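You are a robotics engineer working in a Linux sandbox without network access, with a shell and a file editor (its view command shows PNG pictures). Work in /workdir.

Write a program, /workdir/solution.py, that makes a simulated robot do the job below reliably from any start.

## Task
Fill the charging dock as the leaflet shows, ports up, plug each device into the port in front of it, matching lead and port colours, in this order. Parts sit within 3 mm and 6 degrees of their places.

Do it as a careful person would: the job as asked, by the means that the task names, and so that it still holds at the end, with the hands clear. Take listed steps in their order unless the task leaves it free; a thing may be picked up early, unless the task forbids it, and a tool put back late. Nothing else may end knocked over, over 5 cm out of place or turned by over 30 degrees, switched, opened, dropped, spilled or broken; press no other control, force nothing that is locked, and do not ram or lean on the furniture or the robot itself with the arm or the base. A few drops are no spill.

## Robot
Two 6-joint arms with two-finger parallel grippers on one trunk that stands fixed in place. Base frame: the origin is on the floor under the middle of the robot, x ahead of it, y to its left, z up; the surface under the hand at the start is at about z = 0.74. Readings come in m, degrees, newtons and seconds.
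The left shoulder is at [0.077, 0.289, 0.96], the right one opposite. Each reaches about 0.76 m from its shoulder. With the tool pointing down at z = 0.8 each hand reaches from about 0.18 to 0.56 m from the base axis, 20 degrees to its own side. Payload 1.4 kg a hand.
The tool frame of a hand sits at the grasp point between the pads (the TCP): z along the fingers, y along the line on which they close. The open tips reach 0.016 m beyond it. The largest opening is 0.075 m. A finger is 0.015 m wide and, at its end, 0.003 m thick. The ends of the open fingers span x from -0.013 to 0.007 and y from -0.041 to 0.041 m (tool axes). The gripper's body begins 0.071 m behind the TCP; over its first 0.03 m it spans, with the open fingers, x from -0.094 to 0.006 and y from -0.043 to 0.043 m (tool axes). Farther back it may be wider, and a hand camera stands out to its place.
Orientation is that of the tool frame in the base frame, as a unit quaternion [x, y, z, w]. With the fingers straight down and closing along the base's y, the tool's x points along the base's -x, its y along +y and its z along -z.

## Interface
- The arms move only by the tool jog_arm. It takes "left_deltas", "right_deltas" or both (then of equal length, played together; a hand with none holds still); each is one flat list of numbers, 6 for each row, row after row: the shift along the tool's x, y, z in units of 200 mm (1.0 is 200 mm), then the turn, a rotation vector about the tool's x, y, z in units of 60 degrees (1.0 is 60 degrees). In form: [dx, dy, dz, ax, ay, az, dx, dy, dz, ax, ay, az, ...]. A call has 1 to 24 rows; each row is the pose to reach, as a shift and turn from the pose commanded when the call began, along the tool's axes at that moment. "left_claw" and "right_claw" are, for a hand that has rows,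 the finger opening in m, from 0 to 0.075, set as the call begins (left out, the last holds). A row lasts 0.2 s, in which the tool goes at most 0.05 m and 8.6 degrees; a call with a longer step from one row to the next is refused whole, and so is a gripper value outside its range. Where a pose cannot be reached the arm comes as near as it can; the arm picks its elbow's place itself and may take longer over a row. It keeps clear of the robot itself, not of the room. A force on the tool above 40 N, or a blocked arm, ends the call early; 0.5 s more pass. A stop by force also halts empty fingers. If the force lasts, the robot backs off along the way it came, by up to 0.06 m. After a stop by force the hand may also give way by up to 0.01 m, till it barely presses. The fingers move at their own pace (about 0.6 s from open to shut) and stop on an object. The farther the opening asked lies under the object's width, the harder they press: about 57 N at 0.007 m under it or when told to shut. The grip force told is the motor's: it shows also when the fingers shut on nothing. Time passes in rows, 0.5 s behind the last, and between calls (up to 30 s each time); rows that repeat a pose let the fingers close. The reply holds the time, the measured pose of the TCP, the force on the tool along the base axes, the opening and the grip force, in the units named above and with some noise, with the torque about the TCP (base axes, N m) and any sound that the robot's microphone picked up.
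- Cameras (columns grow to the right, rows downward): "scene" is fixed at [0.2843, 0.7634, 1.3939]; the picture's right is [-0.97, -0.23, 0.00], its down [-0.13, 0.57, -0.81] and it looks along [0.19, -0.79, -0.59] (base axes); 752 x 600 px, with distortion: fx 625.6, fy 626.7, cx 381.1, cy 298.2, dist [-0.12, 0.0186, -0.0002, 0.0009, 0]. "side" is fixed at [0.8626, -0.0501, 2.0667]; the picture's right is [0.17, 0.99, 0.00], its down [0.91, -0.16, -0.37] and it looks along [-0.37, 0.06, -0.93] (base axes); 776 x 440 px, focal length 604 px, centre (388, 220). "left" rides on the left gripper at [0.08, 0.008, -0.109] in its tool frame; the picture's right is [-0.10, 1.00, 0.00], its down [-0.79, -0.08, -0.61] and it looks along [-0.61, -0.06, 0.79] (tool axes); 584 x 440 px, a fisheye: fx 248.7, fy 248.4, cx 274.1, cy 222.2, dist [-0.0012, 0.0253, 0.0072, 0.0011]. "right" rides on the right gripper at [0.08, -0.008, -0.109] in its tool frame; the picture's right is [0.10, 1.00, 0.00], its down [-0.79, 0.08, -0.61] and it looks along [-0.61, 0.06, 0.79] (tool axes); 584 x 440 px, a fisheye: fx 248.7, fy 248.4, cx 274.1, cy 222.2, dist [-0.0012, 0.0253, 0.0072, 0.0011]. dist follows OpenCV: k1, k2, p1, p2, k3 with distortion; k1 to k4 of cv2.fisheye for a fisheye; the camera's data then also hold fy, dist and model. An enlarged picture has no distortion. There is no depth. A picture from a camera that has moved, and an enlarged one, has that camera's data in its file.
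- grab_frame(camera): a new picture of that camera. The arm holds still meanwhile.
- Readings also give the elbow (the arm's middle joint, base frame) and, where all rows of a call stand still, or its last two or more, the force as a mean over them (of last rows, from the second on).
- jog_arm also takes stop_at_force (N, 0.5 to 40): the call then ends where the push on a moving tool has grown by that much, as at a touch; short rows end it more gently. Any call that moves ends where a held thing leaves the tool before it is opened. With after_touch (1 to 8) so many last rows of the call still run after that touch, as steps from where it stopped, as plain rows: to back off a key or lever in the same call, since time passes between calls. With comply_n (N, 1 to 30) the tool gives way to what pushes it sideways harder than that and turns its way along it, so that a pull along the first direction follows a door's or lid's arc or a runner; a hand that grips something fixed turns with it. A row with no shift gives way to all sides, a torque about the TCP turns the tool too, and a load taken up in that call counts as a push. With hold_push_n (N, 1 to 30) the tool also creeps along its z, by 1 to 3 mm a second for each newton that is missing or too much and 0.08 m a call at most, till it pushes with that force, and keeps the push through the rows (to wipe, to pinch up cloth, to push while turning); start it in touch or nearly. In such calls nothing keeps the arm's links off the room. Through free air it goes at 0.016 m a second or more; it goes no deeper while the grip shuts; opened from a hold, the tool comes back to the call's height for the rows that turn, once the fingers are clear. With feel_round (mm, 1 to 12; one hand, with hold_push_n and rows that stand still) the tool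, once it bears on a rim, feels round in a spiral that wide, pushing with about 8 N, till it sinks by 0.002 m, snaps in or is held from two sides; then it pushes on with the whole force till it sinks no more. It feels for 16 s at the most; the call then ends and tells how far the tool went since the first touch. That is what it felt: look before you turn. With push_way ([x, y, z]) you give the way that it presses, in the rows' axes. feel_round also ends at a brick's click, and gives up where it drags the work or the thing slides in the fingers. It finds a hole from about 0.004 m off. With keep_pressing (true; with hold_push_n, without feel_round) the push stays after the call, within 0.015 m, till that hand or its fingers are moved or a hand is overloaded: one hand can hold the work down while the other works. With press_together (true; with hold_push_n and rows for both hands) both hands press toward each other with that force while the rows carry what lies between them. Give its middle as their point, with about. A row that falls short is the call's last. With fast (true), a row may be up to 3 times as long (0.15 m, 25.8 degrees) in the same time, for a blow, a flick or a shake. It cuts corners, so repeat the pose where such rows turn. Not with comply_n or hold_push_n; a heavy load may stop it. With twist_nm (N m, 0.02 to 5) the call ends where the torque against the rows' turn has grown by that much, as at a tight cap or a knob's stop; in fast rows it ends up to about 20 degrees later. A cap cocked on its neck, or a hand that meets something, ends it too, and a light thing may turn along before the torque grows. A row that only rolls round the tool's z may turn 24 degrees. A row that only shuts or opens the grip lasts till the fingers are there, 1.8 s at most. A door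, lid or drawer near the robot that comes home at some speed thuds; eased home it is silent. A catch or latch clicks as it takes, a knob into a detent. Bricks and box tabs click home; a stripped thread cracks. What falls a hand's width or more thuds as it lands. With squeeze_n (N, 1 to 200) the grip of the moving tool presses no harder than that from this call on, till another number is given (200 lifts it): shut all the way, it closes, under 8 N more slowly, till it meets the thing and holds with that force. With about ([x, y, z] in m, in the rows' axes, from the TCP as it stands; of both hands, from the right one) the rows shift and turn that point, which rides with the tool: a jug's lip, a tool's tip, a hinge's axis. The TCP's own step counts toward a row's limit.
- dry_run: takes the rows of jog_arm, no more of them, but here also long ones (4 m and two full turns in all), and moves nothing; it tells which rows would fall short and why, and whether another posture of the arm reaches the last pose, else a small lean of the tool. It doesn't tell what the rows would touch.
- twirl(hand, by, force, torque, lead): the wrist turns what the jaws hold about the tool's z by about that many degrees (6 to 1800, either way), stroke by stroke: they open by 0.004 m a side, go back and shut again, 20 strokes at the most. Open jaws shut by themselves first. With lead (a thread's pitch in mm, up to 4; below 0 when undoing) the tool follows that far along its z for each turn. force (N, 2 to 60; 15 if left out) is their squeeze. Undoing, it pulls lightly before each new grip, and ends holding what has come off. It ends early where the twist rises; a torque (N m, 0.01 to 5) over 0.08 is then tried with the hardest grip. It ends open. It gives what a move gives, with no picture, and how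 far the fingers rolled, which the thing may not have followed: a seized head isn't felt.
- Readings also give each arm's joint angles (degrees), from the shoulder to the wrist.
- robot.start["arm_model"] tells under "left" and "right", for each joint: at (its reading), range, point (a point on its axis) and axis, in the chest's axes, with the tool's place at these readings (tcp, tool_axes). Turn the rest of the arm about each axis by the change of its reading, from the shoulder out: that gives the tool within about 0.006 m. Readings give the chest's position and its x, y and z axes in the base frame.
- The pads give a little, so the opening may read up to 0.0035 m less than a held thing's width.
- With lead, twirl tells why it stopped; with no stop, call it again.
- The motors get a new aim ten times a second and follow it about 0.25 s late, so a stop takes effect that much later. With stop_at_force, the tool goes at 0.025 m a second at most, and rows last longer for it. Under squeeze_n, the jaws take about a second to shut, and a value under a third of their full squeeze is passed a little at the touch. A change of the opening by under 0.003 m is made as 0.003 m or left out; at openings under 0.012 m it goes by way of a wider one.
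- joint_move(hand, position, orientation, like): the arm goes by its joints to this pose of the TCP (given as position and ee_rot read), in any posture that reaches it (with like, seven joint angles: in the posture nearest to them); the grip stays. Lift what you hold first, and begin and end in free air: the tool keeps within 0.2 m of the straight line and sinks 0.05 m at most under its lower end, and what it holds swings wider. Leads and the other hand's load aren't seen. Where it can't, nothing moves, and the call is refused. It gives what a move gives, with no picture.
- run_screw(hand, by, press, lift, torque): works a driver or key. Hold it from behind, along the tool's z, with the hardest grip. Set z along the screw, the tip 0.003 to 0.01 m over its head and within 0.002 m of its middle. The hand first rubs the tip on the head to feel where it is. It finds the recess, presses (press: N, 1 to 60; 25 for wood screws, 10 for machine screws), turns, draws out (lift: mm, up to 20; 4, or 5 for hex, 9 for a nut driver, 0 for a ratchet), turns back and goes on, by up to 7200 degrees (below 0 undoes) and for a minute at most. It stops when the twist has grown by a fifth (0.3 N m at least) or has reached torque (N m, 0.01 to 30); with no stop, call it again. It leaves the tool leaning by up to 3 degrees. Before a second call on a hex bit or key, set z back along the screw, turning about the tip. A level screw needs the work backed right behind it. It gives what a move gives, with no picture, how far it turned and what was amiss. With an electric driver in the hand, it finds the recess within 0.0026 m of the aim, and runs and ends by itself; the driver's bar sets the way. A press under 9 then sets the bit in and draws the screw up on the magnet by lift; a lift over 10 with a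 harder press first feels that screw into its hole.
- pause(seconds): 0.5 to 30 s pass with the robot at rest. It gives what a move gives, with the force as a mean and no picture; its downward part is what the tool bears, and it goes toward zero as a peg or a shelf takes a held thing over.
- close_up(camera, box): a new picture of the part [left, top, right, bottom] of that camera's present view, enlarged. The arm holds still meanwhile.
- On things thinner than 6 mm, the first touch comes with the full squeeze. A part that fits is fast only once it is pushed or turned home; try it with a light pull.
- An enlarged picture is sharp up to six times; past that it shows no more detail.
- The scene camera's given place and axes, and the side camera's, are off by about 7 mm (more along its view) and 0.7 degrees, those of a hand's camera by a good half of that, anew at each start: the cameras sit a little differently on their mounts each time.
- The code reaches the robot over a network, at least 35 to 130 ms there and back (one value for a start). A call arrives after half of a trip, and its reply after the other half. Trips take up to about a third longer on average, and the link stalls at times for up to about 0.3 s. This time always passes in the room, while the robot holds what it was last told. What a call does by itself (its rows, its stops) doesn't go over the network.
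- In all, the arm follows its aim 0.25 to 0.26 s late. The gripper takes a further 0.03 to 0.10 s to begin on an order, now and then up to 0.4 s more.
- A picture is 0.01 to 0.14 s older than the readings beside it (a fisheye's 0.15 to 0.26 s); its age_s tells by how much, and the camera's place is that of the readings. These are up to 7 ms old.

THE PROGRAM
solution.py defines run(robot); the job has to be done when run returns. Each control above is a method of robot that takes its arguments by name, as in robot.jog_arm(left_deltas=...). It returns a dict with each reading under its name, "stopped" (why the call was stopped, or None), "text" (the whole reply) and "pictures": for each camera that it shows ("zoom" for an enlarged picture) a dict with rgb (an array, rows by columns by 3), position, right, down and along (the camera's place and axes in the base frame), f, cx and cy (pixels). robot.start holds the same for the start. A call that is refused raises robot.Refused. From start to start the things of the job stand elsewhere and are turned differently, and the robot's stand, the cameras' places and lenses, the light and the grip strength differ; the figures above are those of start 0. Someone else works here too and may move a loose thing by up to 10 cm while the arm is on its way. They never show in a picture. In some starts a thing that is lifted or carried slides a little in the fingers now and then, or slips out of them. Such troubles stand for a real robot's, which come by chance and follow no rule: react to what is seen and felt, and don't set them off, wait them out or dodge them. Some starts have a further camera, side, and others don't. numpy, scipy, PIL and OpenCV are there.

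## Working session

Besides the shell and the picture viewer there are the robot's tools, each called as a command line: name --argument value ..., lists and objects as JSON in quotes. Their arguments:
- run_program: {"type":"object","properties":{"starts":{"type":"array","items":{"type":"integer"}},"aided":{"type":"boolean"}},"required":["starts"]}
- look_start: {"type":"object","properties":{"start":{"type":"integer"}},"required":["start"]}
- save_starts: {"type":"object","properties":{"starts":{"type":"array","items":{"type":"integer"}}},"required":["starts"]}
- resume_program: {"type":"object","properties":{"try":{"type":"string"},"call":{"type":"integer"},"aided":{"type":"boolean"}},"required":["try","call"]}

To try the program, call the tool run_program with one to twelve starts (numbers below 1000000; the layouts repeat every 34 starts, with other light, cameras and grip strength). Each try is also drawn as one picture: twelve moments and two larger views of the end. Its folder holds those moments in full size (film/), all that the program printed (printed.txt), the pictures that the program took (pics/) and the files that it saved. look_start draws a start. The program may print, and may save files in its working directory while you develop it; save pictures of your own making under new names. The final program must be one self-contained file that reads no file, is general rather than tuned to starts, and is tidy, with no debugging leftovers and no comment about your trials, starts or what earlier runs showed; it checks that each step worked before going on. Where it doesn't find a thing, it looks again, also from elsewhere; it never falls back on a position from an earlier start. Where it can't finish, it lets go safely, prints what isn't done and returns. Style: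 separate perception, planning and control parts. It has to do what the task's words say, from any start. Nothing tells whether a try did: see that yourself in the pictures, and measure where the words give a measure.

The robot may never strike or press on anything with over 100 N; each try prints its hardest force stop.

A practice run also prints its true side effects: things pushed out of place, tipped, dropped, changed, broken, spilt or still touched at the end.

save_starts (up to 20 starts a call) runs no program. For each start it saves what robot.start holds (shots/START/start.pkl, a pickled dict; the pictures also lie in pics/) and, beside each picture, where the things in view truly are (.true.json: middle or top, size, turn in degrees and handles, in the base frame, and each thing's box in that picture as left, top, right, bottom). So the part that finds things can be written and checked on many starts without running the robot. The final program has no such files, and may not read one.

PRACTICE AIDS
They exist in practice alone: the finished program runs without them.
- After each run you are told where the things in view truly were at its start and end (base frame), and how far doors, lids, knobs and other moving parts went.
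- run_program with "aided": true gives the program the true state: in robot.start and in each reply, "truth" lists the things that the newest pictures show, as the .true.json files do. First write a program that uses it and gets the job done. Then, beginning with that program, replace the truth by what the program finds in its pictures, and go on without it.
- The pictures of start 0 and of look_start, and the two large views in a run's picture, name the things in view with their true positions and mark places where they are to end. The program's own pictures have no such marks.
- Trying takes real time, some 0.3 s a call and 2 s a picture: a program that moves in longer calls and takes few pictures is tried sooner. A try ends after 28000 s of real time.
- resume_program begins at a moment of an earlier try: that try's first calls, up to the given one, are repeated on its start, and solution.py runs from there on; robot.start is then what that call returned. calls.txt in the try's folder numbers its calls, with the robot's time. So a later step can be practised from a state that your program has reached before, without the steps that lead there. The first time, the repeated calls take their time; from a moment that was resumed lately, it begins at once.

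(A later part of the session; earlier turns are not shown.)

```bash
cd /workdir && cat src/80_hands.py src/90_job.py exp/log.py
```

```text
# ======================================================================
# Control: picking up and putting in
# ======================================================================

TAPS = np.vstack([np.zeros(3), turn(Z, np.array([180, 60, 300, 0, 120, 240])) @ X])


@dataclass
class Hold:
    arm: Arm
    part: Part
    grip: Grip

    @property
    def frame(self):
        """Where the part is."""
        return self.arm.tool @ inverse(self.grip.tool)


class Hands:
    """Moves one part at a time, and checks each step by sight and by the arm's readings."""

    def __init__(self, scene, eyes):
        self.scene, self.eyes, self.hold = scene, eyes, None

    def pick(self, arm, part, grip, play):
        """Takes a part up, unless a close look shows that it needs another grip."""
        self.eyes.call(arm)
        above = lambda height: shifted(part.frame @ grip.tool, height * way_out(part.frame, part.frame @ grip.tool))
        arm.reopen(grip.opening(play), self.scene.obstacles())
        arm.travel(above(STAND_OFF), self.scene.obstacles())
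        planned = part.frame
        seen = self.eyes.measure(arm, part)
        if not seen:
            self.eyes.insist(part)
        if apart(planned, part.frame)[0] > 8 * MM or apart(planned, part.frame)[1] > 8:
            return
        if not seen:
            self.eyes.call(arm)
            arm.travel(above(STAND_OFF), self.scene.obstacles())
            self.eyes.measure(arm, part)
        arm.slide(above(26 * MM))
        arm.settle(above(0), 0.6)
        grip = grip.closed_at(inverse(part.frame) @ arm.tool)
        arm.set_fingers(0.0)
        print("  gripped", arm.opening * 1000, grip.width * 1000, arm.force)
        if abs(arm.opening - grip.width) > 3.7 * MM:
            self.release(arm, grip.opening(play), part.frame)
            raise Setback(f"the fingers missed the {part.shape.name}")
        self.hold = Hold(arm, part, grip)
        arm.load = Load(apply(inverse(grip.tool), part.shape.skin()))
        if part.shape.is_plug:
            lead = self.scene.lead_of(part)
            lead.stir()
            lead.handled, arm.load.tether, arm.load.leash = True, lead.tether(part), LEAD_LENGTH - 0.08
        rise, part.frame, part.place = part.depth + 25 * MM, None, None
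        arm.slide(shifted(arm.aim, rise * Z), 5 * MM)
        self.check_hold()

    def check_hold(self):
        hold = self.hold
        if hold.arm.opening < hold.grip.width - 3.7 * MM:
            hold.arm.load, self.hold = NO_LOAD, None
            raise Setback(f"the {hold.part.shape.name} slipped out")

    def take_stock(self):
        """After a surprise: forgets a part that is no longer in the fingers."""
        if self.hold is not None:
            self.hold.arm.set_fingers(0.0)
            with contextlib.suppress(Setback):
                self.check_hold()

    def release(self, arm, opening, frame):
        """Opens the fingers and backs them off a part."""
        arm.set_fingers(opening)
        arm.load, self.hold = NO_LOAD, None
        arm.slide(shifted(arm.aim, STAND_OFF * way_out(frame, arm.aim)), 7 * MM)

    def align(self, place, mouth):
        """Brings the held part, by sight, to just above the mouth of its place."""
        hold, above = self.hold, shifted(mouth, 5 * MM * Z)
        for look in range(4):
            self.check_hold()
            self.eyes.gauge(hold, place)
            print("  align", gap(above, hold.frame) * U)
            if look and np.all(np.abs(gap(above, hold.frame)) < spreads([2, 2, 3], 1.0)):
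                return
            hold.arm.settle(above @ hold.grip.tool)

    def slide_rate(self, frame):
        """How far the held part slides sideways on a level for each metre that the arm is told to go below it."""
        give = self.hold.arm.chain.give(frame @ self.hold.grip.tool, frame[:3, 3], Z)
        return 0.75 * give[:3] / give[2] - 0.75 * Z

    def tap_in(self, mouth, scatter):
        """Dips the held part into the mouth of its place, each time a little elsewhere, till it goes in."""
        hold = self.hold
        for aside in TAPS * scatter:
            hold.arm.play(shifted(mouth @ hold.grip.tool, aside + np.c_[[4, 3, 2, 1, 0, -1, -2, -3.5, -5, -7]] * MM * Z))
            print("  tap", aside[:2] * 1000, gap(mouth, hold.frame) * U, hold.arm.force)
            if (hold.frame - mouth)[2, 3] < -3.7 * MM:
                return True
        return False

    def set_down(self, frame):
        """Lowers the held part till it bears, then takes the push off. Tells whether it got all the way down."""
        hold, arm = self.hold, self.hold.arm
        home = frame @ hold.grip.tool
        arm.play(np.concatenate([line(arm.aim, home, 2.5 * MM), shifted(home, -np.c_[[2, 4, 5]] * MM * (Z + self.slide_rate(frame)))]))
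        print("  down", gap(frame, hold.frame) * U, arm.force)
        height = (hold.frame - frame)[2, 3]
        arm.slide(shifted(home, max(height - MM, -3 * MM) * Z))
        return height < 3.5 * MM

    def bearing(self, frame, newtons):
        """The aims at which the held part stays at a pose and pushes down with each of some forces."""
        hold = self.hold
        give = np.c_[newtons] * hold.arm.chain.give(frame @ hold.grip.tool, frame[:3, 3], Z)
        return pose(frame[:3, 3] - give[:, :3], spin(-give[:, 3:]) @ frame[:3, :3]) @ hold.grip.tool

    def plug_in(self, place, frame, aside):
        """Dips the held plug into its port and, if it is seen to enter, presses it home. Tells whether it got there."""
        hold, arm = self.hold, self.hold.arm
        mouth = shifted(frame @ pose(place.depth * Z), aside)
        arm.play(np.concatenate([shifted(mouth @ hold.grip.tool, np.c_[[4, 3, 2, 1, 0, -1, -2]] * MM * Z),
                                 self.bearing(shifted(mouth, -2 * MM * Z), [1.5, 3, 4.5])]))
        self.eyes.gauge(hold, place)
        print("  dip", gap(mouth, hold.frame) * U, arm.force)
        if gap(mouth, hold.frame)[2] > -1.2 * MM:
            return False
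        pushed = 3
        for newtons in (10, 16, 21, 25, 28, 31, 34):
            arm.play(self.bearing(frame, np.linspace(pushed, newtons, 4)), rest=0)
            pushed = newtons
            print("  press", newtons, gap(frame, hold.frame) * U, arm.force)
            if np.linalg.norm(arm.force) > 31:
                break
        arm.play(self.bearing(frame, np.linspace(pushed, 1, 8)))
        self.eyes.gauge(hold, place)
        print("  down", gap(frame, hold.frame) * U, arm.force)
        return gap(frame, hold.frame)[2] < MM

    def put(self, place, frame):
        hold, arm = self.hold, self.hold.arm
        obstacles, mouth = self.scene.obstacles(hold.part), frame @ pose(place.depth * Z)
        above = shifted(mouth @ hold.grip.tool, np.c_[[20, 35, 50, 65]] * MM * Z)
        room = arm.planner.clearance(above, obstacles, arm.opening, arm.load)
        room = np.where(arm.planner.slack(above) > 2, np.minimum(room, Planner.MARGIN), -1)
        arm.travel(above[room.argmax()], obstacles, pace=0.7)
        for attempt, aside in enumerate(TAPS):
            self.check_hold()
            arm.slide(shifted(mouth @ hold.grip.tool, 11 * MM * Z), 5 * MM)
            self.align(place, mouth)
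            if place.depth and hold.part.shape.is_plug:
                if self.plug_in(place, frame, 0.6 * MM * aside):
                    break
            elif (not place.depth or self.tap_in(mouth, (0.8 + 0.2 * attempt) * MM)) and self.set_down(frame):
                break
        else:
            arm.slide(shifted(mouth @ hold.grip.tool, 20 * MM * Z), 5 * MM)
            raise Setback(f"the {hold.part.shape.name} does not go in")
        hold.part.frame, hold.part.place = frame, place
        self.release(arm, hold.grip.opening(RELEASE_PLAY), frame)
        if not self.eyes.measure(arm, hold.part, 2.0):
            self.eyes.insist(hold.part)

    def touch_down(self, arm, tool, opening):
        """Sets the fingertips on the table."""
        self.eyes.call(arm)
        arm.reopen(opening, self.scene.obstacles())
        arm.travel(shifted(tool, STAND_OFF * Z), self.scene.obstacles())
        arm.settle(shifted(tool, 9 * MM * Z), 0.6)
        arm.slide(shifted(tool, -5 * MM * Z), 3 * MM)
        print("  touch", (arm.tool - tool)[:3, 3] * 1000, arm.force)

    def rake(self, arm, lead, stroke):
        """Draws a cord closer with the shut fingers."""
        self.touch_down(arm, stroke[0], 0.0)
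        lead.stir()
        arm.play(shifted(stroke, -5 * MM * Z))
        arm.slide(shifted(stroke[-1], STAND_OFF * Z))

    def tug(self, arm, lead, pinch, lifted, load, laying):
        """Lifts a lead by its cord and lays it down elsewhere."""
        self.touch_down(arm, pinch, PINCH_OPENING)
        lead.stir()
        arm.set_fingers(0.0)
        print("  pinched", arm.opening * 1000)
        try:
            arm.slide(shifted(pinch, 0.02 * Z), 5 * MM)
            print("  lifted", arm.opening * 1000)
            if arm.opening < 0.8 * MM:
                raise Setback(f"the fingers missed the {lead.colour} lead")
            arm.load, lead.handled = load, True
            arm.slide(lifted)
            arm.travel(laying[0], self.scene.obstacles(), pace=0.5)
            arm.play(np.concatenate([laying[[0] * 6], laying]))
            print("  laid", arm.opening * 1000)
        finally:
            arm.load = NO_LOAD
            arm.set_fingers(PINCH_OPENING)
            arm.slide(shifted(arm.aim, STAND_OFF * Z))


# ======================================================================
# The job
# ======================================================================

class Job:
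    PATIENCE = 4

    def __init__(self, robot):
        self.arms = [Arm(robot, name, chain) for name, chain in chains_of(robot.start).items()]
        self.scene = Scene()
        self.eyes = Eyes(robot, self.arms, self.scene)
        self.hands = Hands(self.scene, self.eyes)

    def prepare(self):
        if self.scene.dock is None:
            for arm in self.arms:
                self.eyes.park(arm)
            self.eyes.find_dock()
            for camera in self.eyes.fixed:
                camera.register(self.scene.dock)
        for arm in self.arms:
            if len(arm.calibration.sightings) < 6:
                self.eyes.calibrate(arm)
        if not self.scene.surveyed and self.hands.hold is None:
            self.eyes.survey()

    def cheapest(self, parts, goals, choose, good_enough, without=(), extra=[]):
        """The best choice for any of some parts, by way of more and more stopovers till one is good enough."""
        planners = [arm.planner for arm in self.arms]
        for relays, limit in ((0, good_enough), (1, 50), (3, 50)):
            best = min(((*choose(Itinerary(part, goals, stopovers(self.scene, part, goals) if relays else [], relays, planners,
                                           self.scene.solids(part, *without) + extra)), part) for part in parts), key=lambda choice: choice[0])
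            if best[0] < limit:
                break
        return best

    def make_room(self, parts, goal, waiting):
        """Moves a device that keeps the arms from some parts or from their goal."""
        scene, points = self.scene, [goal.frame[:3, 3]] + [part.middle for part in parts]
        loose = [device for device in scene.devices if device.place not in scene.pockets and device not in parts + waiting]
        loose.sort(key=lambda device: np.linalg.norm(device.middle - points, axis=1).min())
        for count, device in enumerate(loose, 1):
            if np.isfinite(self.cheapest(parts, [goal], Itinerary.best_grip, 50, loose[:count])[0]):
                print("ROOM", device.shape.name)
                for_good = device.depth or not scene.empty(scene.slots)
                places = [scene.pockets[scene.devices.index(device)]] if for_good else aside_places(scene, device, points)
                return self.deliver([device], places, parts + waiting)
        raise Setback(f"no way for the {parts[0].shape.name}")

    def set_off(self, goals):
        """Puts the held part into a goal, or into the best place on the way there."""
        hold = self.hands.hold
        choose = lambda itinerary: itinerary.best_place(self.arms.index(hold.arm), hold.grip)
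        cost, place, frame, _ = self.cheapest([hold.part], goals, choose, 6)
        print("PUT", round(cost, 1), place in goals, frame[:3, 3] * 1000)
        if np.isinf(cost):
            raise Setback(f"no place for the {hold.part.shape.name}")
        self.hands.put(place, frame)

    def deliver(self, parts, goals, waiting=[]):
        """Brings one of some parts into one of some places."""
        for _ in range(10):
            if any(part.sits_in(goals) for part in parts):
                return
            if self.hands.hold is None:
                cost, hand, grip, play, part = self.cheapest(parts, goals, Itinerary.best_grip, 11)
                if np.isinf(cost):
                    self.make_room(parts, goals[0], waiting)
                    continue
                print("PICK", part.shape.name, round(cost, 1), self.arms[hand].name, Rotation.from_matrix((part.frame @ grip.tool)[:3, :3] @ DOWN).as_euler("ZYX", True), play)
                self.hands.pick(self.arms[hand], part, grip, play)
            if self.hands.hold is not None:
                self.set_off(goals if self.hands.hold.part in parts else [])
        raise Setback(f"the {parts[0].shape.name} does not get to its place")

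    def fetch_early(self):
        """Brings closer any device that the dividers would cut off."""
        scene = self.scene
        fence = [DIVIDER.solid(slot.frame) for slot in scene.slots]
        for device, pocket in zip(scene.devices, scene.pockets):
            if not device.depth and np.isinf(self.cheapest([device], [pocket], Itinerary.best_grip, 50, scene.devices, fence)[0]):
                print("EARLY", device.shape.name)
                self.deliver([device], aside_places(scene, device, [scene.dock[:3, 3], scene.rack.middle]))

    def fill_dock(self):
        scene = self.scene
        if not scene.within(scene.slots):
            self.fetch_early()
        for index in reversed(range(len(scene.slots))):
            self.deliver([part for part in scene.dividers if part.place not in scene.slots[index + 1:]], [scene.slots[index]])
        for pocket, device in zip(scene.pockets[::-1], scene.devices[::-1]):
            self.deliver([device], [pocket])

    def is_handy(self, lead):
        """Whether a lead's plugs can be put in from where they lie, without the cord dragging one out of reach."""
        if any(plug.frame is None for plug, _ in lead.ends):
            return False
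        costs = [self.cheapest([plug], [goal], Itinerary.best_grip, 50)[0] for plug, goal in lead.open_ends]
        above_port = apply(lead.port.frame, 0.04 * Z)
        near = np.linalg.norm(lead.narrow.middle - above_port) < 0.21 and in_sight(
            above_port, lead.narrow.middle[None], [part.solid for part in self.scene.dividers + self.scene.devices])[0]
        print("HANDY", lead.colour, np.round(costs, 1), near)
        return max(costs) < 50 and (near or len(costs) == 1)

    def rearrange(self, lead):
        """Lays a lead down before the dock, or at least draws it closer. Tells whether there was a way to."""
        points, yaws = self.eyes.find_cord(lead)
        for arm in self.arms[::-1] if len(points) else ():
            for tug in tugs(self.scene, lead, arm.planner, points, yaws):
                print("TUG", len(points), tug[0][:3, 3] * 1000, Rotation.from_matrix(tug[0][:3, :3] @ DOWN).as_euler("ZYX", True), tug[2].hanging)
                self.hands.tug(arm, lead, *tug)
                return True
            for stroke in rakes(self.scene, lead, arm.planner, points, yaws):
                print("RAKE", len(points), stroke[0][:3, 3] * 1000, Rotation.from_matrix(stroke[0][:3, :3] @ DOWN).as_euler("ZYX", True))
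                self.hands.rake(arm, lead, stroke)
                return True
        print("NOTUG", len(points))
        return False

    def connect(self, lead):
        """Puts a lead's wide plug into the dock and its narrow one into the device."""
        for _ in range(6):
            if not lead.open_ends:
                return
            plug, goal = lead.open_ends[0]
            if self.hands.hold is None and lead.loose_plugs:
                self.eyes.find_plugs(lead)
                if not self.is_handy(lead) and self.rearrange(lead):
                    continue
            if plug.frame is None and self.hands.hold is None:
                raise Setback(f"the {plug.shape.name} is nowhere to be seen")
            if goal.host is not None and self.hands.hold is None:
                self.eyes.insist(goal.host)
            self.deliver([plug], [goal])
        raise Setback(f"the {lead.colour} lead does not get to its place")

    def do(self):
        for _ in range(self.PATIENCE):
            try:
                self.prepare()
                self.fill_dock()
                for lead in self.scene.leads:
                    self.connect(lead)
                break
            except Setback as setback:
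                print("SETBACK", setback)
                self.hands.take_stock()
                self.scene.surveyed = self.hands.hold is not None
        for arm in self.arms:
            self.eyes.park(arm)
        SNAP(self)


def run(robot):
    Job(robot).do()
import pickle as _pk, io as _io, zlib as _zl, base64 as _b64
def _shapes(g): return {s.name:s for s in (g['DIVIDER'],g['RACK'],*g['DEVICES'],*g['WIDE_PLUGS'],*g['NARROW_PLUGS'])}
def dump_job(job,g):
    class P(_pk.Pickler):
        def persistent_id(s,o):
            n=type(o).__name__
            if n=='_Rec': return ('robot',)
            if n=='Shape': return ('shape',o.name)
            if isinstance(o,type) and g.get(o.__name__) is o: return ('class',o.__name__)
            if o is job.scene.cells: return ('cells',)
            if n=='ndarray' and o.ndim==3 and o.size>300000: return ('zeros',o.shape,o.dtype.str)
            if n=='Generator': return ('rng',)
    f=_io.BytesIO(); P(f,2).dump(job); return _b64.b85encode(_zl.compress(f.getvalue(),9)).decode()
def load_job(text,robot,g):
    class Un(_pk.Unpickler):
        def persistent_load(s,p):
            if p[0]=='robot': return robot
            if p[0]=='shape': return _shapes(g)[p[1]]
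            if p[0]=='class': return g[p[1]]
            if p[0]=='cells': return g['Scene']().cells
            if p[0]=='rng': return np.random.default_rng(1)
            return np.zeros(p[1],p[2])
    return Un(_io.BytesIO(_zl.decompress(_b64.b85decode(text)))).load()
import pickle as _pk, builtins as _b, io as _io, traceback as _tb, time as _tm
class _Rec:
    def __init__(s, robot):
        s._r=robot; s.start=robot.start; s.Refused=robot.Refused; s.log=[('start',{},s._strip(robot.start))]
    def _strip(s,r):
        d={k:v for k,v in r.items() if k!='pictures'}
        d['pictures']={k:{a:b for a,b in v.items() if a!='rgb'} for k,v in r.get('pictures',{}).items()}
        return d
    def __getattr__(s,name):
        if name.startswith('_'): raise AttributeError(name)
        f=getattr(s._r,name)
        def call(**kw):
            try: r=f(**kw)
            except s.Refused as e:
                s.log.append((name,kw,{'refused':str(e)})); raise
            s.log.append((name,kw,s._strip(r))); return r
        return call
_run=run
_out=_io.StringIO()
_rec=None
def print(*a,**k):
    _b.print(f'[{len(_rec.log)-1 if _rec else 0}]',*a,**k,file=_out)
NOTES=[]
_VIEWS={}
_vinit=View.__init__
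def _vi(self,picture,table=None):
    _vinit(self,picture,table); self.call=len(_rec.log)-1
    if self.call:
        for k,v in _VIEWS.items():
            if not isinstance(v,tuple) and k<self.call-60: _VIEWS[k]=_vpack(v)
        _VIEWS[self.call]=self
def _vpack(v): return (v.frame,v.table,[(s.corners,s.normals,s.offsets) for s in v.blockers])
View.__init__=_vi
_SNAPS={}
def SNAP(job): _SNAPS[len(_rec.log)-1]=dump_job(job,globals())
def _snapped(f):
    def g(self,*a,**k):
        if _rec and len(_rec.log)-1 not in _SNAPS: SNAP(self)
        return f(self,*a,**k)
    return g
for _n in ('deliver','connect','set_off','inspect'):
    if hasattr(Job,_n): setattr(Job,_n,_snapped(getattr(Job,_n)))
U=np.r_[[1000]*3,[57.3]*3]
def run(robot):
    global _rec
    np.set_printoptions(linewidth=200,suppress=True,precision=2)
    _rec=_Rec(robot); t0=_tm.time()
    try: _run(_rec)
    except Exception:
        _tb.print_exc(file=_out)
    finally:
        print('real',int(_tm.time()-t0),'cpu',int(_tm.process_time()))
        _pk.dump((_rec.log,NOTES,{k:v if isinstance(v,tuple) else _vpack(v) for k,v in _VIEWS.items()}),open('log.pkl','wb'))
        _pk.dump(_SNAPS,open('snaps.pkl','wb'))
        open('out.txt','w').write(_out.getvalue())
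        _b.print(_out.getvalue()[-250:])
```

```bash
cd /workdir && cat src/50_kin.py src/52_calib.py; cat res.py sm.py fits.py ed.py; ls runs | tail -20; cat an22.py an25.py
```

```text
# ======================================================================
# Planning: the arm's kinematics
# ======================================================================

JOINTS = [0, 1, 3, 4, 5, 6]
JOINT_STIFFNESS = np.array([300.0, 330.0, 330.0, 22.0, 22.0, 20.0])
DOWN = np.diag([-1.0, 1.0, -1.0])


def hand_rotation(yaw=0.0, tilt=0.0):
    """Fingers down and camera toward the robot, then tilted fingers-forward, then yawed."""
    return turn(Z, yaw) @ turn(-Y, tilt) @ DOWN


class Chain:
    """Forward and inverse kinematics of one arm. Angles are in degrees."""

    def __init__(self, model, chest):
        self.home = np.array(model["at"])[JOINTS]
        self.limits = np.array(model["range"])[JOINTS]
        self.points = apply(chest, np.array(model["point"])[JOINTS])
        self.axes = unit(np.array(model["axis"])[JOINTS] @ chest[:3, :3].T)
        self.tool = chest @ pose(model["tcp"], Rotation.from_matrix(np.array(model["tool_axes"]).T).as_matrix())
        self.twists = pose(np.cross(self.points, self.axes), cross_matrix(self.axes)) - np.diag([0, 0, 0, 1])
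        self.side = np.sign(self.points[0, 1])
        base, shoulder, elbow, wrist, knuckle, flange = self.points
        crossing = flange + self.axes[5] * np.dot(knuckle - flange, self.axes[5])
        self.crossing = np.r_[apply(inverse(self.tool), crossing), 1]
        self.root = np.r_[base[:2], shoulder[2]]
        self.lengths = np.linalg.norm([shoulder - self.root, elbow - shoulder, wrist - elbow, crossing - wrist], axis=1)
        self.zero = np.zeros(6)
        self.zero = self.home - self.solve(self.tool)[0]

    def links(self, angles):
        """Points and axes of the joints, and the pose of the tool."""
        changes = np.radians(angles - self.home)[..., None, None]
        steps = np.eye(4) + np.sin(changes) * self.twists + (1 - np.cos(changes)) * (self.twists @ self.twists)
        frames = np.stack(list(itertools.accumulate(np.moveaxis(steps, -3, 0), np.matmul)), -3)
        points = dot(frames[..., :3, :3], self.points[:, None]) + frames[..., :3, 3]
        return points, dot(frames[..., :3, :3], self.axes[:, None]), frames[..., 5, :, :] @ self.tool

    def forward(self, angles):
        return self.links(angles)[2]

    def solve(self, tool):
        """Joint angles for a tool pose, and how many metres are left before the arm is stretched."""
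        offset, upper, lower, drop = self.lengths
        crossing = (tool @ self.crossing)[..., :3] - self.root
        bearing = np.arctan2(crossing[..., 1], crossing[..., 0])
        out = unit(crossing * (1, 1, 0))
        tool_x, tool_y, tool_z = (tool[..., :3, k] for k in range(3))
        pitch = np.arctan2(dot(tool_z, out), tool_z[..., 2]) % (2 * np.pi)
        swing = np.arcsin(np.clip(dot(tool_z, np.cross(Z, out)), -1, 1))
        hinge = np.cos(pitch)[..., None] * out - np.sin(pitch)[..., None] * Z
        roll = np.arctan2(dot(hinge, tool_y), dot(hinge, tool_x))
        far = dot(crossing, out) - offset - drop * np.sin(pitch)
        high = crossing[..., 2] - drop * np.cos(pitch)
        span = np.hypot(far, high)
        bend = np.arccos(np.clip((span ** 2 - upper ** 2 - lower ** 2) / (2 * upper * lower), -1, 1))
        lean = np.arctan2(far, high) - np.arctan2(lower * np.sin(bend), upper + lower * np.cos(bend))
        angles = [-self.side * bearing, lean, bend, pitch - lean - bend, self.side * swing, self.side * roll]
        return np.degrees(np.stack(angles, -1)) + self.zero, upper + lower - span

    def give(self, tool, point, force):
        """How a point of the hand shifts and turns, in base axes, under a force there."""
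        points, axes, _ = self.links(self.solve(tool)[0])
        rates = np.c_[np.cross(axes, point - points), axes]
        return (rates[:, :3] @ force / JOINT_STIFFNESS) @ rates

    def slack(self, tool):
        """Room to the nearest limit: degrees of a joint, or millimetres of stretch."""
        angles, spare = self.solve(tool)
        return np.minimum(np.minimum(angles - self.limits[:, 0], self.limits[:, 1] - angles).min(-1), spare / MM)


def chains_of(start):
    chest = pose(start["chest position"], Rotation.from_matrix(np.array(start["chest axes"]).T).as_matrix())
    return {hand: Chain(start["arm_model"][hand], chest) for hand in ("left", "right")}


class Calibration:
    """Learns, from sightings of the dock, where a hand truly is for a given reading.

    It estimates the seat of the camera, the seat of the arm, and each joint's zero and sag.
    """

    PRIOR = np.r_[spreads(4, 0.45), spreads(8, [1.0, 1.2, 0.5]), np.radians([0.8, 0.8, 1.2, 2, 2, 2.5]),
                  np.radians([1e-3, 0.1, 0.2, 0.4, 0.8, 0.5])]
    WOBBLE = spreads(0.45, 0.1)
    LINK_MIDDLES = np.array([[0, 0.5, 0.5, 0, 0, 0], [0, 0, 0.5, 0.5, 0, 0], [0, 0, 0, 0, 1, 0]])
    HAND_MIDDLES = np.array([(-0.044, 0, -0.16), (-0.04, 0, -0.1)])
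    BORNE = np.triu(np.ones((6, 5)), -1) * [1.0, 0.9, 0.45, 0.4, 0.6]

    def __init__(self, chain, nominal_mount):
        self.chain, self.nominal_mount = chain, nominal_mount
        self.values = np.zeros(len(self.PRIOR))
        self.covariance = np.diag(self.PRIOR ** 2)
        self.sightings, self.seats = [], []

    @property
    def mount(self):
        """The camera's pose in the tool frame."""
        return nudged(self.nominal_mount, self.values[:6])

    def posture(self, reading):
        """The joint angles behind a reading, and the torques that the arm's weight puts on them."""
        angles = self.chain.solve(reading)[0]
        points, axes, tool = self.chain.links(angles)
        places = np.concatenate([self.LINK_MIDDLES @ points, apply(tool, self.HAND_MIDDLES)], -2)
        levers = np.cross(places[..., None, :, :] - points[..., None, :], -9.81 * Z)
        torques = dot(dot(levers, axes[..., None, :]), self.BORNE)
        return angles, torques, inverse(tool) @ reading

    def bent(self, posture):
        """Points and axes of the joints, and the pose of the tool, as they truly are."""
        angles, torques, remainder = posture
        root = pose(self.chain.root)
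        seat = nudged(root, self.values[6:12]) @ inverse(root)
        points, axes, tool = self.chain.links(angles + np.degrees(self.values[12:18] + self.values[18:] * torques))
        return apply(seat, points), axes @ seat[:3, :3].T, seat @ tool @ remainder

    def true_tool(self, reading):
        return self.bent(self.posture(reading))[2]

    def reading_for(self, tool):
        reading = tool
        for _ in range(3):
            reading = reading @ inverse(self.true_tool(reading)) @ tool
        return reading

    def camera_and_slopes(self, posture):
        points, axes, tool = self.bent(posture)
        camera = tool @ self.mount
        joints = np.vstack([np.cross(axes, camera[:3, 3] - points) @ camera[:3, :3], axes @ camera[:3, :3]])
        joints = np.hstack([joints[:6], joints[6:]]).T
        return camera, np.hstack([np.eye(6), adjoint(inverse(camera) @ pose(self.chain.root)), joints, joints * posture[1]])

    def add_sighting(self, reading, camera, dock, information):
        """Takes in a camera pose that was measured against the dock."""
        carry = adjoint(inverse(camera) @ dock)
        noise = carry @ np.linalg.inv(information + np.diag(spreads(100, 30) ** -2)) @ carry.T
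        self.sightings.append((self.posture(reading), camera, np.linalg.inv(noise + np.diag(self.WOBBLE ** 2))))
        self.refit(3 if len(self.sightings) < 8 else 1)

    def add_seat(self, mount, information):
        """Takes in a camera seat that was measured against the fingers."""
        self.seats.append((mount, information))
        self.refit(2)

    def refit(self, rounds):
        for _ in range(rounds):
            normal = np.diag(self.PRIOR ** -2.0)
            pull = -normal @ self.values
            for mount, information in self.seats:
                normal[:6, :6] += information
                pull[:6] += information @ gap(self.mount, mount)
            for posture, measured, information in self.sightings:
                camera, slopes = self.camera_and_slopes(posture)
                error = gap(camera, measured)
                expected = np.linalg.inv(information) + slopes @ self.covariance @ slopes.T
                trust = 1 / (1 + (error @ np.linalg.solve(expected, error) / 40) ** 2)
                normal += trust * slopes.T @ information @ slopes
                pull += trust * slopes.T @ information @ error
            self.values = self.values + np.linalg.solve(normal, pull)
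        self.covariance = np.linalg.inv(normal)

"""res.py RUN INDEX [script]: builds solution.py to go on from the last snapshot at or before my log index; prints the call to resume at."""
import sys,glob,pickle,os,re
run,idx=sys.argv[1],int(sys.argv[2]); d=glob.glob(f'/workdir/runs/{run}')[0]
sn=pickle.load(open(d+'/snaps.pkl','rb')); k=max(c for c in sn if c<=idx)
m=re.search(r'^_BASE=(\d+)',open(d+'/solution.py').read(),re.M); base=int(m[1]) if m else 0
script=open(sys.argv[3]).read() if len(sys.argv)>3 else 'def go(job,robot): job.do()\n'
open('/workdir/exp/_resume.py','w').write(open('/workdir/exp/snap.py').read()+f'\n_BASE={base+k}\n_STATE={sn[k]!r}\n'+script+'''
def run(robot):
    job=load_job(_STATE,robot,globals())
    for a in job.arms:
        if not isinstance(a.load,Load): a.load=Load(a.load)
    if job.scene.bare.shape!=job.scene.cells.shape[:2]: job.scene.bare=np.zeros(job.scene.cells.shape[:2],bool)
    go(job,robot)
''')
os.system('python3 /workdir/build.py /workdir/exp/_resume.py /workdir/exp/log.py'); print(os.path.basename(d),'index',k,'call',base+k, 'snaps',sorted(sn))
import sys,re
# compact story of a try: python3 sm.py RUN [from_call] [to_call] [extra words]
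run=sys.argv[1]; a=int(sys.argv[2]) if len(sys.argv)>2 else 0; b=int(sys.argv[3]) if len(sys.argv)>3 else 99999; extra=sys.argv[4:]
out=[]; taps=0
for ln in open(f'runs/{run}/out.txt'):
    m=re.match(r'\[(\d+)\]\s+(\S+)(.*)',ln)
    if not m:
        if 'Error' in ln or 'File' in ln: out.append('\n'+ln.rstrip())
        continue
    c,w,rest=int(m[1]),m[2],re.sub(r'\s+',' ',m[3])
    if not a<=c<=b: continue
    if w in extra or 'all' in extra: out.append(f'\n[{c}] {w}{rest[:130]}')
    elif w=='PICK': out.append(f'\n[{c}] PICK{re.sub(r"(\d)\.\d*(?=[ \]])",r"\1",rest)[:60]}')
    elif w=='PUT': out.append(' PUT'+(' goal' if 'True' in rest else ' relay'))
    elif w=='tap': out.append(' t')
    elif w=='align': out.append(' a')
    elif w=='down': out.append(' d'+rest.replace('[',' ').split()[2])
    elif w=='measure': x=re.search(r'([\d.]+) \d+ ([\d.]+) \[',rest); out.append(f' m{x[1]}/{x[2]}')
    elif w.isupper(): out.append(f'\n[{c}] {w}{rest[:130]}')
print(''.join(out))
import sys
from rp import *
from lib import *
SH={s.name:s for s in (DIVIDER,RACK,*DEVICES,*WIDE_PLUGS,*NARROW_PLUGS)}
def show(r,calls,cols=3,w=520,out='pics/a.png',crop=False):
    ims=[]
    for c in calls:
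        v=r.view(c); im=v.rgb.copy(); P=None
        for n in r.notes:
            if n[0]=='fit' and n[1]==c:
                P=apply(n[3],shape_edges(SH[n[2]],v,n[3]).points); draw(v,P,im=im)
        for n in r.tagged('dock'): draw(v,apply(n[1],DOCK_EDGES.points),(255,0,255),im=im)
        ims.append(label(im,c))
    tile(ims,out,cols,w)
if __name__=='__main__':
    r=Run(sys.argv[1]); show(r,[int(x) for x in sys.argv[4:]],int(sys.argv[2]),int(sys.argv[3]))
def sub(f,a,b,n=1):
    f='/workdir/src/'+f+'.py'; s=open(f).read(); assert s.count(a)>=1,(f,a); assert n!=1 or s.count(a)==1,('many',f,a); open(f,'w').write(s.replace(a,b))
def cut(f,a,b,new):
    """replace from the start of a up to (not including) b; b=None means to the end"""
    f='/workdir/src/'+f+'.py'; s=open(f).read(); assert s.count(a)==1,(f,a,s.count(a)); i=s.index(a); j=len(s) if b is None else s.index(b,i+1); open(f,'w').write(s[:i]+new+s[j:])
def add(f,new): open('/workdir/src/'+f+'.py','a').write(new)
015_start15
015_start26
015_start6
015_start8
016_start6
017_start1
017_start12
017_start15
017_start26
017_start6
017_start8
018_start1
018_start12
018_start15
018_start20
018_start27
018_start4
018_start6
018_start8
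019_start20
import sys,pickle,time
from rp import *
import lib
from lib import *
exec(open('exp/snap.py').read())
def job_at(r,call=None):
    sn=pickle.load(open(r.d+'/snaps.pkl','rb')); k=max(c for c in sn if call is None or c<=call) if call is None or any(c<=call for c in sn) else min(sn)
    J=load_job(sn[k],None,vars(lib))
    if J.scene.bare.shape!=J.scene.cells.shape[:2]: J.scene.bare=np.zeros(J.scene.cells.shape[:2],bool)
    return J
if __name__=='__main__':
    r=Run('018_start4'); J=job_at(r)
    ks=[k for k in r.files if r.log[k][0]=='grab_frame' and 45<k<73]
    views=[r.view(k) for k in ks]; print(ks)
    part=J.scene.devices[1]; part.frame=None
    ev=J.eyes.evidence(views,part); shape=part.shape
    corners = (*TABLE_AREA[0], TABLE_Z + 3 * MM), (*TABLE_AREA[1], TABLE_Z + shape.size[2])
    print(blobs(shape,ev,*corners,20)*1000)
    for st,tb in ((STANDING,False),(LYING,True)):
        for sc,f,flat in search(shape,ev,*corners,st,tb):
            t=time.time()
            fit=fit_part(views,shape,f,pose(apply(f,shape.body.centre)),spreads([8,8,1],[.5,.5,10]),J.scene.solids(part),WIDE_REACHES[:4])
            print(round(sc,2),flat,apply(f,shape.body.centre)*1000,round(fit.support,2),fit.count,apply(fit.frame,shape.body.centre)*1000,round(time.time()-t,1))
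from an15 import *
def filled(s):
    S=scene(s); T=truth(s)
    for p,pl in zip(S.dividers+S.devices,S.slots+S.pockets): p.place=pl; p.frame=pl.frame
    S.bare[:]=True
    for l in S.leads:
        for p,_ in l.ends:
            t=T.get(p.shape.name)
            if t: p.frame=resting(p.shape,LYING[1],np.array(t['centre']),t['yaw']-90)@pose((0,0,p.shape.body.centre[2]-p.shape.size[2]/2))
    return S
def U_of(l):
    w,n=l.wide.frame,l.narrow.frame; d=unit(w[:3,2]+n[:3,2]); a,b=w[:3,3],n[:3,3]; r=np.linalg.norm(a-b)/2; e=unit(b-a); c=(a+b)/2+d*(.178-r)
    P=[(q+d*k,d) for q in (a,b) for k in np.arange(.05,.178-r,.008)]+[(c+r*(np.cos(t)*e+np.sin(t)*d),-np.sin(t)*e+np.cos(t)*d) for t in np.radians(np.arange(0,181,22.5))]
    pts=np.array([p for p,_ in P]); pts[:,2]=TABLE_Z+CORD_RADIUS
    return pts,np.array([np.round(np.degrees(np.arctan2(v[1],v[0]))/15)*15%180 for _,v in P])
if __name__=='__main__':
  for s in (3,5,7,8,13,14,15,24,26,27,28,32):
    S=filled(s); P=planners(s); out=[]
    for l in S.leads[:2]:
        if l.wide.frame is None or l.narrow.frame is None: out.append('?'); continue
        if l.wide.frame[1,2]>0:
            for p,_ in l.ends: p.frame=p.frame@pose(p.shape.size[2]*Z,turn(X,180))
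        pts,yaws=U_of(l); g=next(tugs(S,l,P[1],pts,yaws),None); k=next(rakes(S,l,P[1],pts,yaws),None) if g is None else None
        out.append(f'{l.colour} {l.wide.middle[:2]*1000//1} apex {pts[-5,:2]*1000//1} '+(('NONE' if k is None else f'RAKE {k[0,:3,3]*1000//1} {k[0,:3,2]}') if g is None else f"{Rotation.from_matrix(g[0][:3,:3]@DOWN).as_euler('ZYX',True)[:2].round()} h{g[2].hanging:.2f} lay{(g[3][0][:2,3]-l.waiting_spot)*1000//1}"))
    print(s,*out,flush=True)
```

View /workdir/start0/pics/000_scene.png

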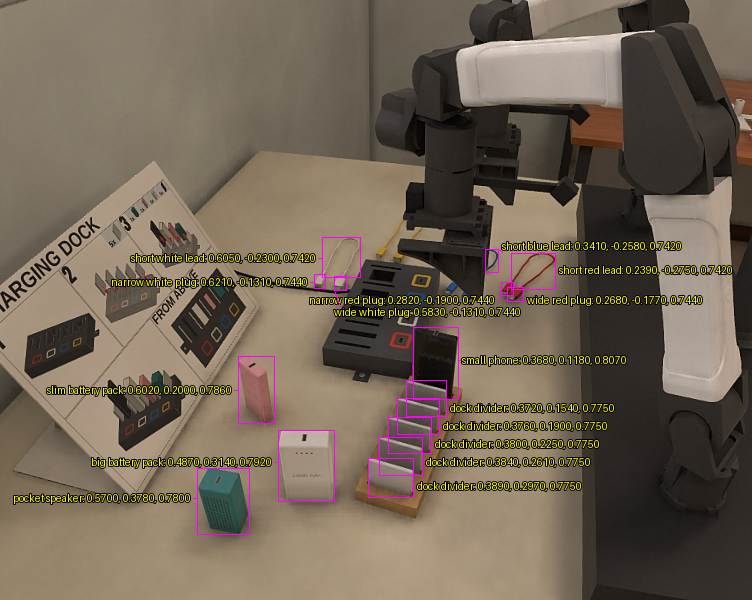

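```bash
cd /workdir && ls runs/019_start20 runs/019_start20/film | head -40; python3 sm.py 019_start20 0 9999 dip press plug spot pinched lifted laid touch gripped | cut -c1-170 | head -90; cat rp.py
```

```text
runs/019_start20:
calls.txt
film
film.png
log.pkl
out.txt
pics
printed.txt
snaps.pkl
solution.py

runs/019_start20/film:
00_0s.png
01_59s.png
02_128s.png
03_206s.png
04_325s.png
05_454s.png
06_700s.png
07_863s.png
08_1066s.png
09_1271s.png
10_1439s.png
11_1692s.png

[20] PICK phone 5 left [-27 -20 0 ] 0.016 m0.65/1.0
[25] gripped 12.9 10.0 [ 0.1 -1. -0.8] PUT goal a a a t t t t t t t a a t d-0.91 m0.77/0.92
[73] spot red [ 315. -180. 744.]
[77] plug wide red plug 1.73 [ 290.48 -141.62 744.5 ] [-0.45 -0.89 0. ] -1.0
[77] plug narrow red plug 1.69 [ 323.32 -160.74 743.75] [-0.46 -0.89 0. ] -1.0
[77] HANDY red [15.6 16.1] False
[83] TUG 27 [ 240.41 -314.18 756.27] [30. 15. -0.] 0.19127612695712054
[87] touch [ 0.21 -0.8 -0.37] [ 2.5 2.2 17. ]
[88] pinched 1.5
[89] lifted 1.9
[93] laid 1.5
[101] spot red [375. -22.5 744. ]
[106] plug wide red plug 1.66 [331.82 -88.75 744.5 ] [-0.1 1. 0. ] -1.0
[106] plug narrow red plug 1.61 [386.26 -48.49 743.75] [-0.35 0.94 0. ] -1.0
[106] HANDY red [ 8.5 16.6] True
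[106] PICK wide red plug 8 right [95 37 0 ] 0.016 m0.8/1.0
[113] gripped 16.299999999999997 16.8 [0.5 0.5 3. ] PUT goal a a
[125] dip [ 0.18 0.24 -2.53 -0.45 -0.53 -0.56] [-3.5 -5.2 3.6]
[126] press 10 [ 0.08 -0.96 -2.1 -0.33 -0.56 0.01] [-4.2 -0.6 12. ]
[127] press 16 [-0.52 -1.17 -4.21 -0.69 -0.31 -0.03] [-5.8 -0.8 19.3]
[128] press 21 [-0.42 -2.65 -6.1 -1.36 -0.67 -0.22] [-10.3 -5. 25.5]
[129] press 25 [ -2.41 -5.03 -11.57 -2.33 -0.16 -0.05] [-10. -3.3 27.2]
[130] press 28 [ -3.4 -6.44 -13.81 -2.74 -0.12 0.01] [-10.3 -2.7 30.6] d-0.12 m0.85/0.91
[141] spot red [352.5 105. 755.25]
[146] spot red [393.75 -22.5 747.75]
[151] plug narrow red plug 1.46 [394.57 -44.56 746.45] [-0.04 1. 0. ] 0.0
[151] HANDY red [inf] True
[158] TUG 3 [375.77 85.91 756.42] [-60. -30. 0.] 0.1395332163550315
[165] touch [ 1.14 -0.79 -1.4 ] [-2.1 3.1 10.5]
[166] pinched 0.7
[167] lifted 0.0
[169] SETBACK the fingers missed the red lead
[197] spot red [341.25 108.75 759. ]
[202] spot red [393.75 -22.5 747.75]
[207] plug narrow red plug 1.32 [396.88 -45.82 752.91] [-0.12 0.99 -0.07] -0.14
[207] HANDY red [inf] True
[213] NOTUG 10 m0.73/0.94
[215] SETBACK no way for the narrow red plug
[244] spot red [397.5 -26.25 744. ]
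[248] plug narrow red plug 1.19 [397.84 -44.74 751.96] [-0.1 0.97 -0.21] 0.42
[248] HANDY red [inf] True
[254] TUG 8 [382.31 68.1 756.42] [-75. -30. 0.] 0.1218363442808652
[258] touch [-1.46 0.49 -1.69] [-6. 4.9 12.5]
[259] pinched 1.9
[260] lifted 1.9
[265] laid 1.5
[274] spot red [356.25 60. 751.5 ]
[278] plug narrow red plug 1.59 [375.73 51.58 749.19] [-0.85 0.52 -0.05] -0.79
[278] HANDY red [inf] True
[285] TUG 6 [301.83 104.29 755.5 ] [-45. 0. 0.] 0.10156842232702856
[290] touch [ 0.81 0.98 -0.92] [-1.9 -2.5 6.3]
[291] pinched 1.5
[292] lifted 1.5
[295] laid 1.5
[303] spot red [367.5 63.75 744. ]
[307] plug narrow red plug 1.31 [389.53 60.36 749.01] [-0.99 0.1 -0.03] 0.95
[307] HANDY red [16.7] True m0.85/0.89
[309] PICK narrow red plug 16 right [-179 20 20] 0.016 m0.56/1.0
[316] gripped 0.0 12.9 [-0.9 -0.2 2.7]
[318] SETBACK the fingers missed the narrow red plug
[339] PICK phone 6 left [ 1 -18 -0] 0.016 m0.89/0.97
[345] gripped 12.6 10.0 [ 0.2 -1. -0.4] PUT goal a a t d-0.47 m0.72/1.0
[369] spot red [360. 45. 747.75]
[373] plug narrow red plug 1.53 [381.56 37.41 748.56] [-0.92 0.39 -0.01] -0.89
[373] HANDY red [inf] True
[379] TUG 5 [295.27 80.91 755.5 ] [150. 0. 0.] 0.10637514854799836
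[383] touch [ 0.33 0.88 -0.74] [-0.4 -0.3 5.7]
[384] pinched 1.1
[385] lifted 1.1
[389] laid 0.4
[397] spot red [221.25 67.5 744. ]
[401] plug narrow red plug 1.57 [211.44 42.14 754.49] [ 0.4 0.9 -0.19] 0.41
[401] HANDY red [inf] False
[409] TUG 10 [241.5 103.94 755.5 ] [60. 0. 0.] 0.07941075061264805
[415] touch [ 0.09 0.01 -0.88] [-0.2 -2. 6.8]
[416] pinched 1.5
[417] lifted 1.5
[420] laid 1.5
[428] spot red [213.75 60. 744. ]
[432] plug narrow red plug 1.24 [198.94 38.96 750.21] [0.62 0.78 0.04] -0.81
[432] HANDY red [16.1] False m0.77/1.0
[434] PICK narrow red plug 16 right [51 -2 35] 0.007 m0.35/0.78 m0.59/1.0 m0.45/1.0
[445] gripped 7.0 12.9 [-1.3 -2.6 4.4]
[447] SETBACK the fingers missed the narrow red plug
import pickle,glob,json,numpy as np,cv2
from PIL import Image
import lib
np.set_printoptions(linewidth=200,suppress=True,precision=2)
U=np.r_[[1000]*3,[57.3]*3]; lib.U=U
class Run:
    def __init__(s,d):
        s.d=d=d if '/' in d else glob.glob(f'runs/{d}')[0]
        s.log,s.notes,s.views=pickle.load(open(f'{d}/log.pkl','rb'))
        fs=sorted((f for f in glob.glob(f'{d}/pics/*.png') if not f.split('/')[-1].startswith('000_')),key=lambda f:int(f.split('/')[-1].split('_')[0]))
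        ks=[k for k,l in enumerate(s.log) if k and l[2].get('pictures')]
        s.files=dict(zip(ks[::-1],fs[::-1])); s.seed=int(d.split('start')[-1].split('_')[0])
    def rgb(s,i): return np.array(Image.open(s.files[i]).convert('RGB'))
    def view(s,i):
        p=dict(list(s.log[i][2]['pictures'].values())[0]); p['rgb']=s.rgb(i)
        f,t,b=s.views[i]; v=lib.View(p,t); v.frame=f; v.blockers=[lib.Solid(*x) for x in b]; v.call=i; return v
    def tagged(s,*t): return [n for n in s.notes if n[:len(t)]==t]
def draw(v,pts,col=(0,255,0),im=None,r=0,k=1):
    if im is None: im=cv2.resize(v.rgb,None,fx=k,fy=k,interpolation=cv2.INTER_CUBIC) if k!=1 else v.rgb.copy()
    for u in (v.project(pts)+.5)*k-.5:
        if abs(u).max()<5000: cv2.circle(im,tuple(int(round(x*8)) for x in u),int(r*8)+6,col,-1,cv2.LINE_AA,3)
    return im
def label(im,t): cv2.putText(im,str(t),(4,22),0,.7,(255,255,0),2); return im
def tile(ims,out,cols=3,w=None):
    if w: ims=[cv2.resize(i,(w,int(i.shape[0]*w/i.shape[1])),interpolation=cv2.INTER_AREA) for i in ims]
    h=max(i.shape[0] for i in ims); w=max(i.shape[1] for i in ims)
    W=np.zeros((h*((len(ims)+cols-1)//cols),w*cols,3),np.uint8)
    for k,i in enumerate(ims): W[k//cols*h:k//cols*h+i.shape[0],k%cols*w:k%cols*w+i.shape[1]]=i
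    Image.fromarray(W).save(out)
def true_scene(seed,dock,off):
    from tr import truth
    from lib import Scene,flat_pose,inverse,RACK_SLOTS,resting,LYING,turn,Y
    S=Scene(); S.dock=dock; T=truth(seed)
    def fr(t): return flat_pose(t['centre'][0]+off[0],t['centre'][1]+off[1],t['foot_top_z'][0],t['yaw']+90)
    for p,n in zip(S.devices,('small phone','big battery pack','slim battery pack','pocket speaker')):
        if n in T: p.frame=fr(T[n])
    S.rack.frame=S.devices[0].frame@inverse(RACK_SLOTS[0])
    for p,F in zip(S.dividers,RACK_SLOTS[1:]): p.frame=S.rack.frame@F
    for p in S.wide_plugs+S.narrow_plugs:
        t=T.get(p.shape.name)
        if t: p.frame=resting(p.shape,LYING[1],np.array(t['centre'])+(*off,0),t['yaw']-90)@lib.pose((0,0,p.shape.body.centre[2]-p.shape.size[2]/2))
    return S
OFF={3:(.004,-.0046),5:(-.0038,.009),10:(0,-.013),13:(.009,-.002),14:(-.003,.0045),26:(.013,-.0087)}
```

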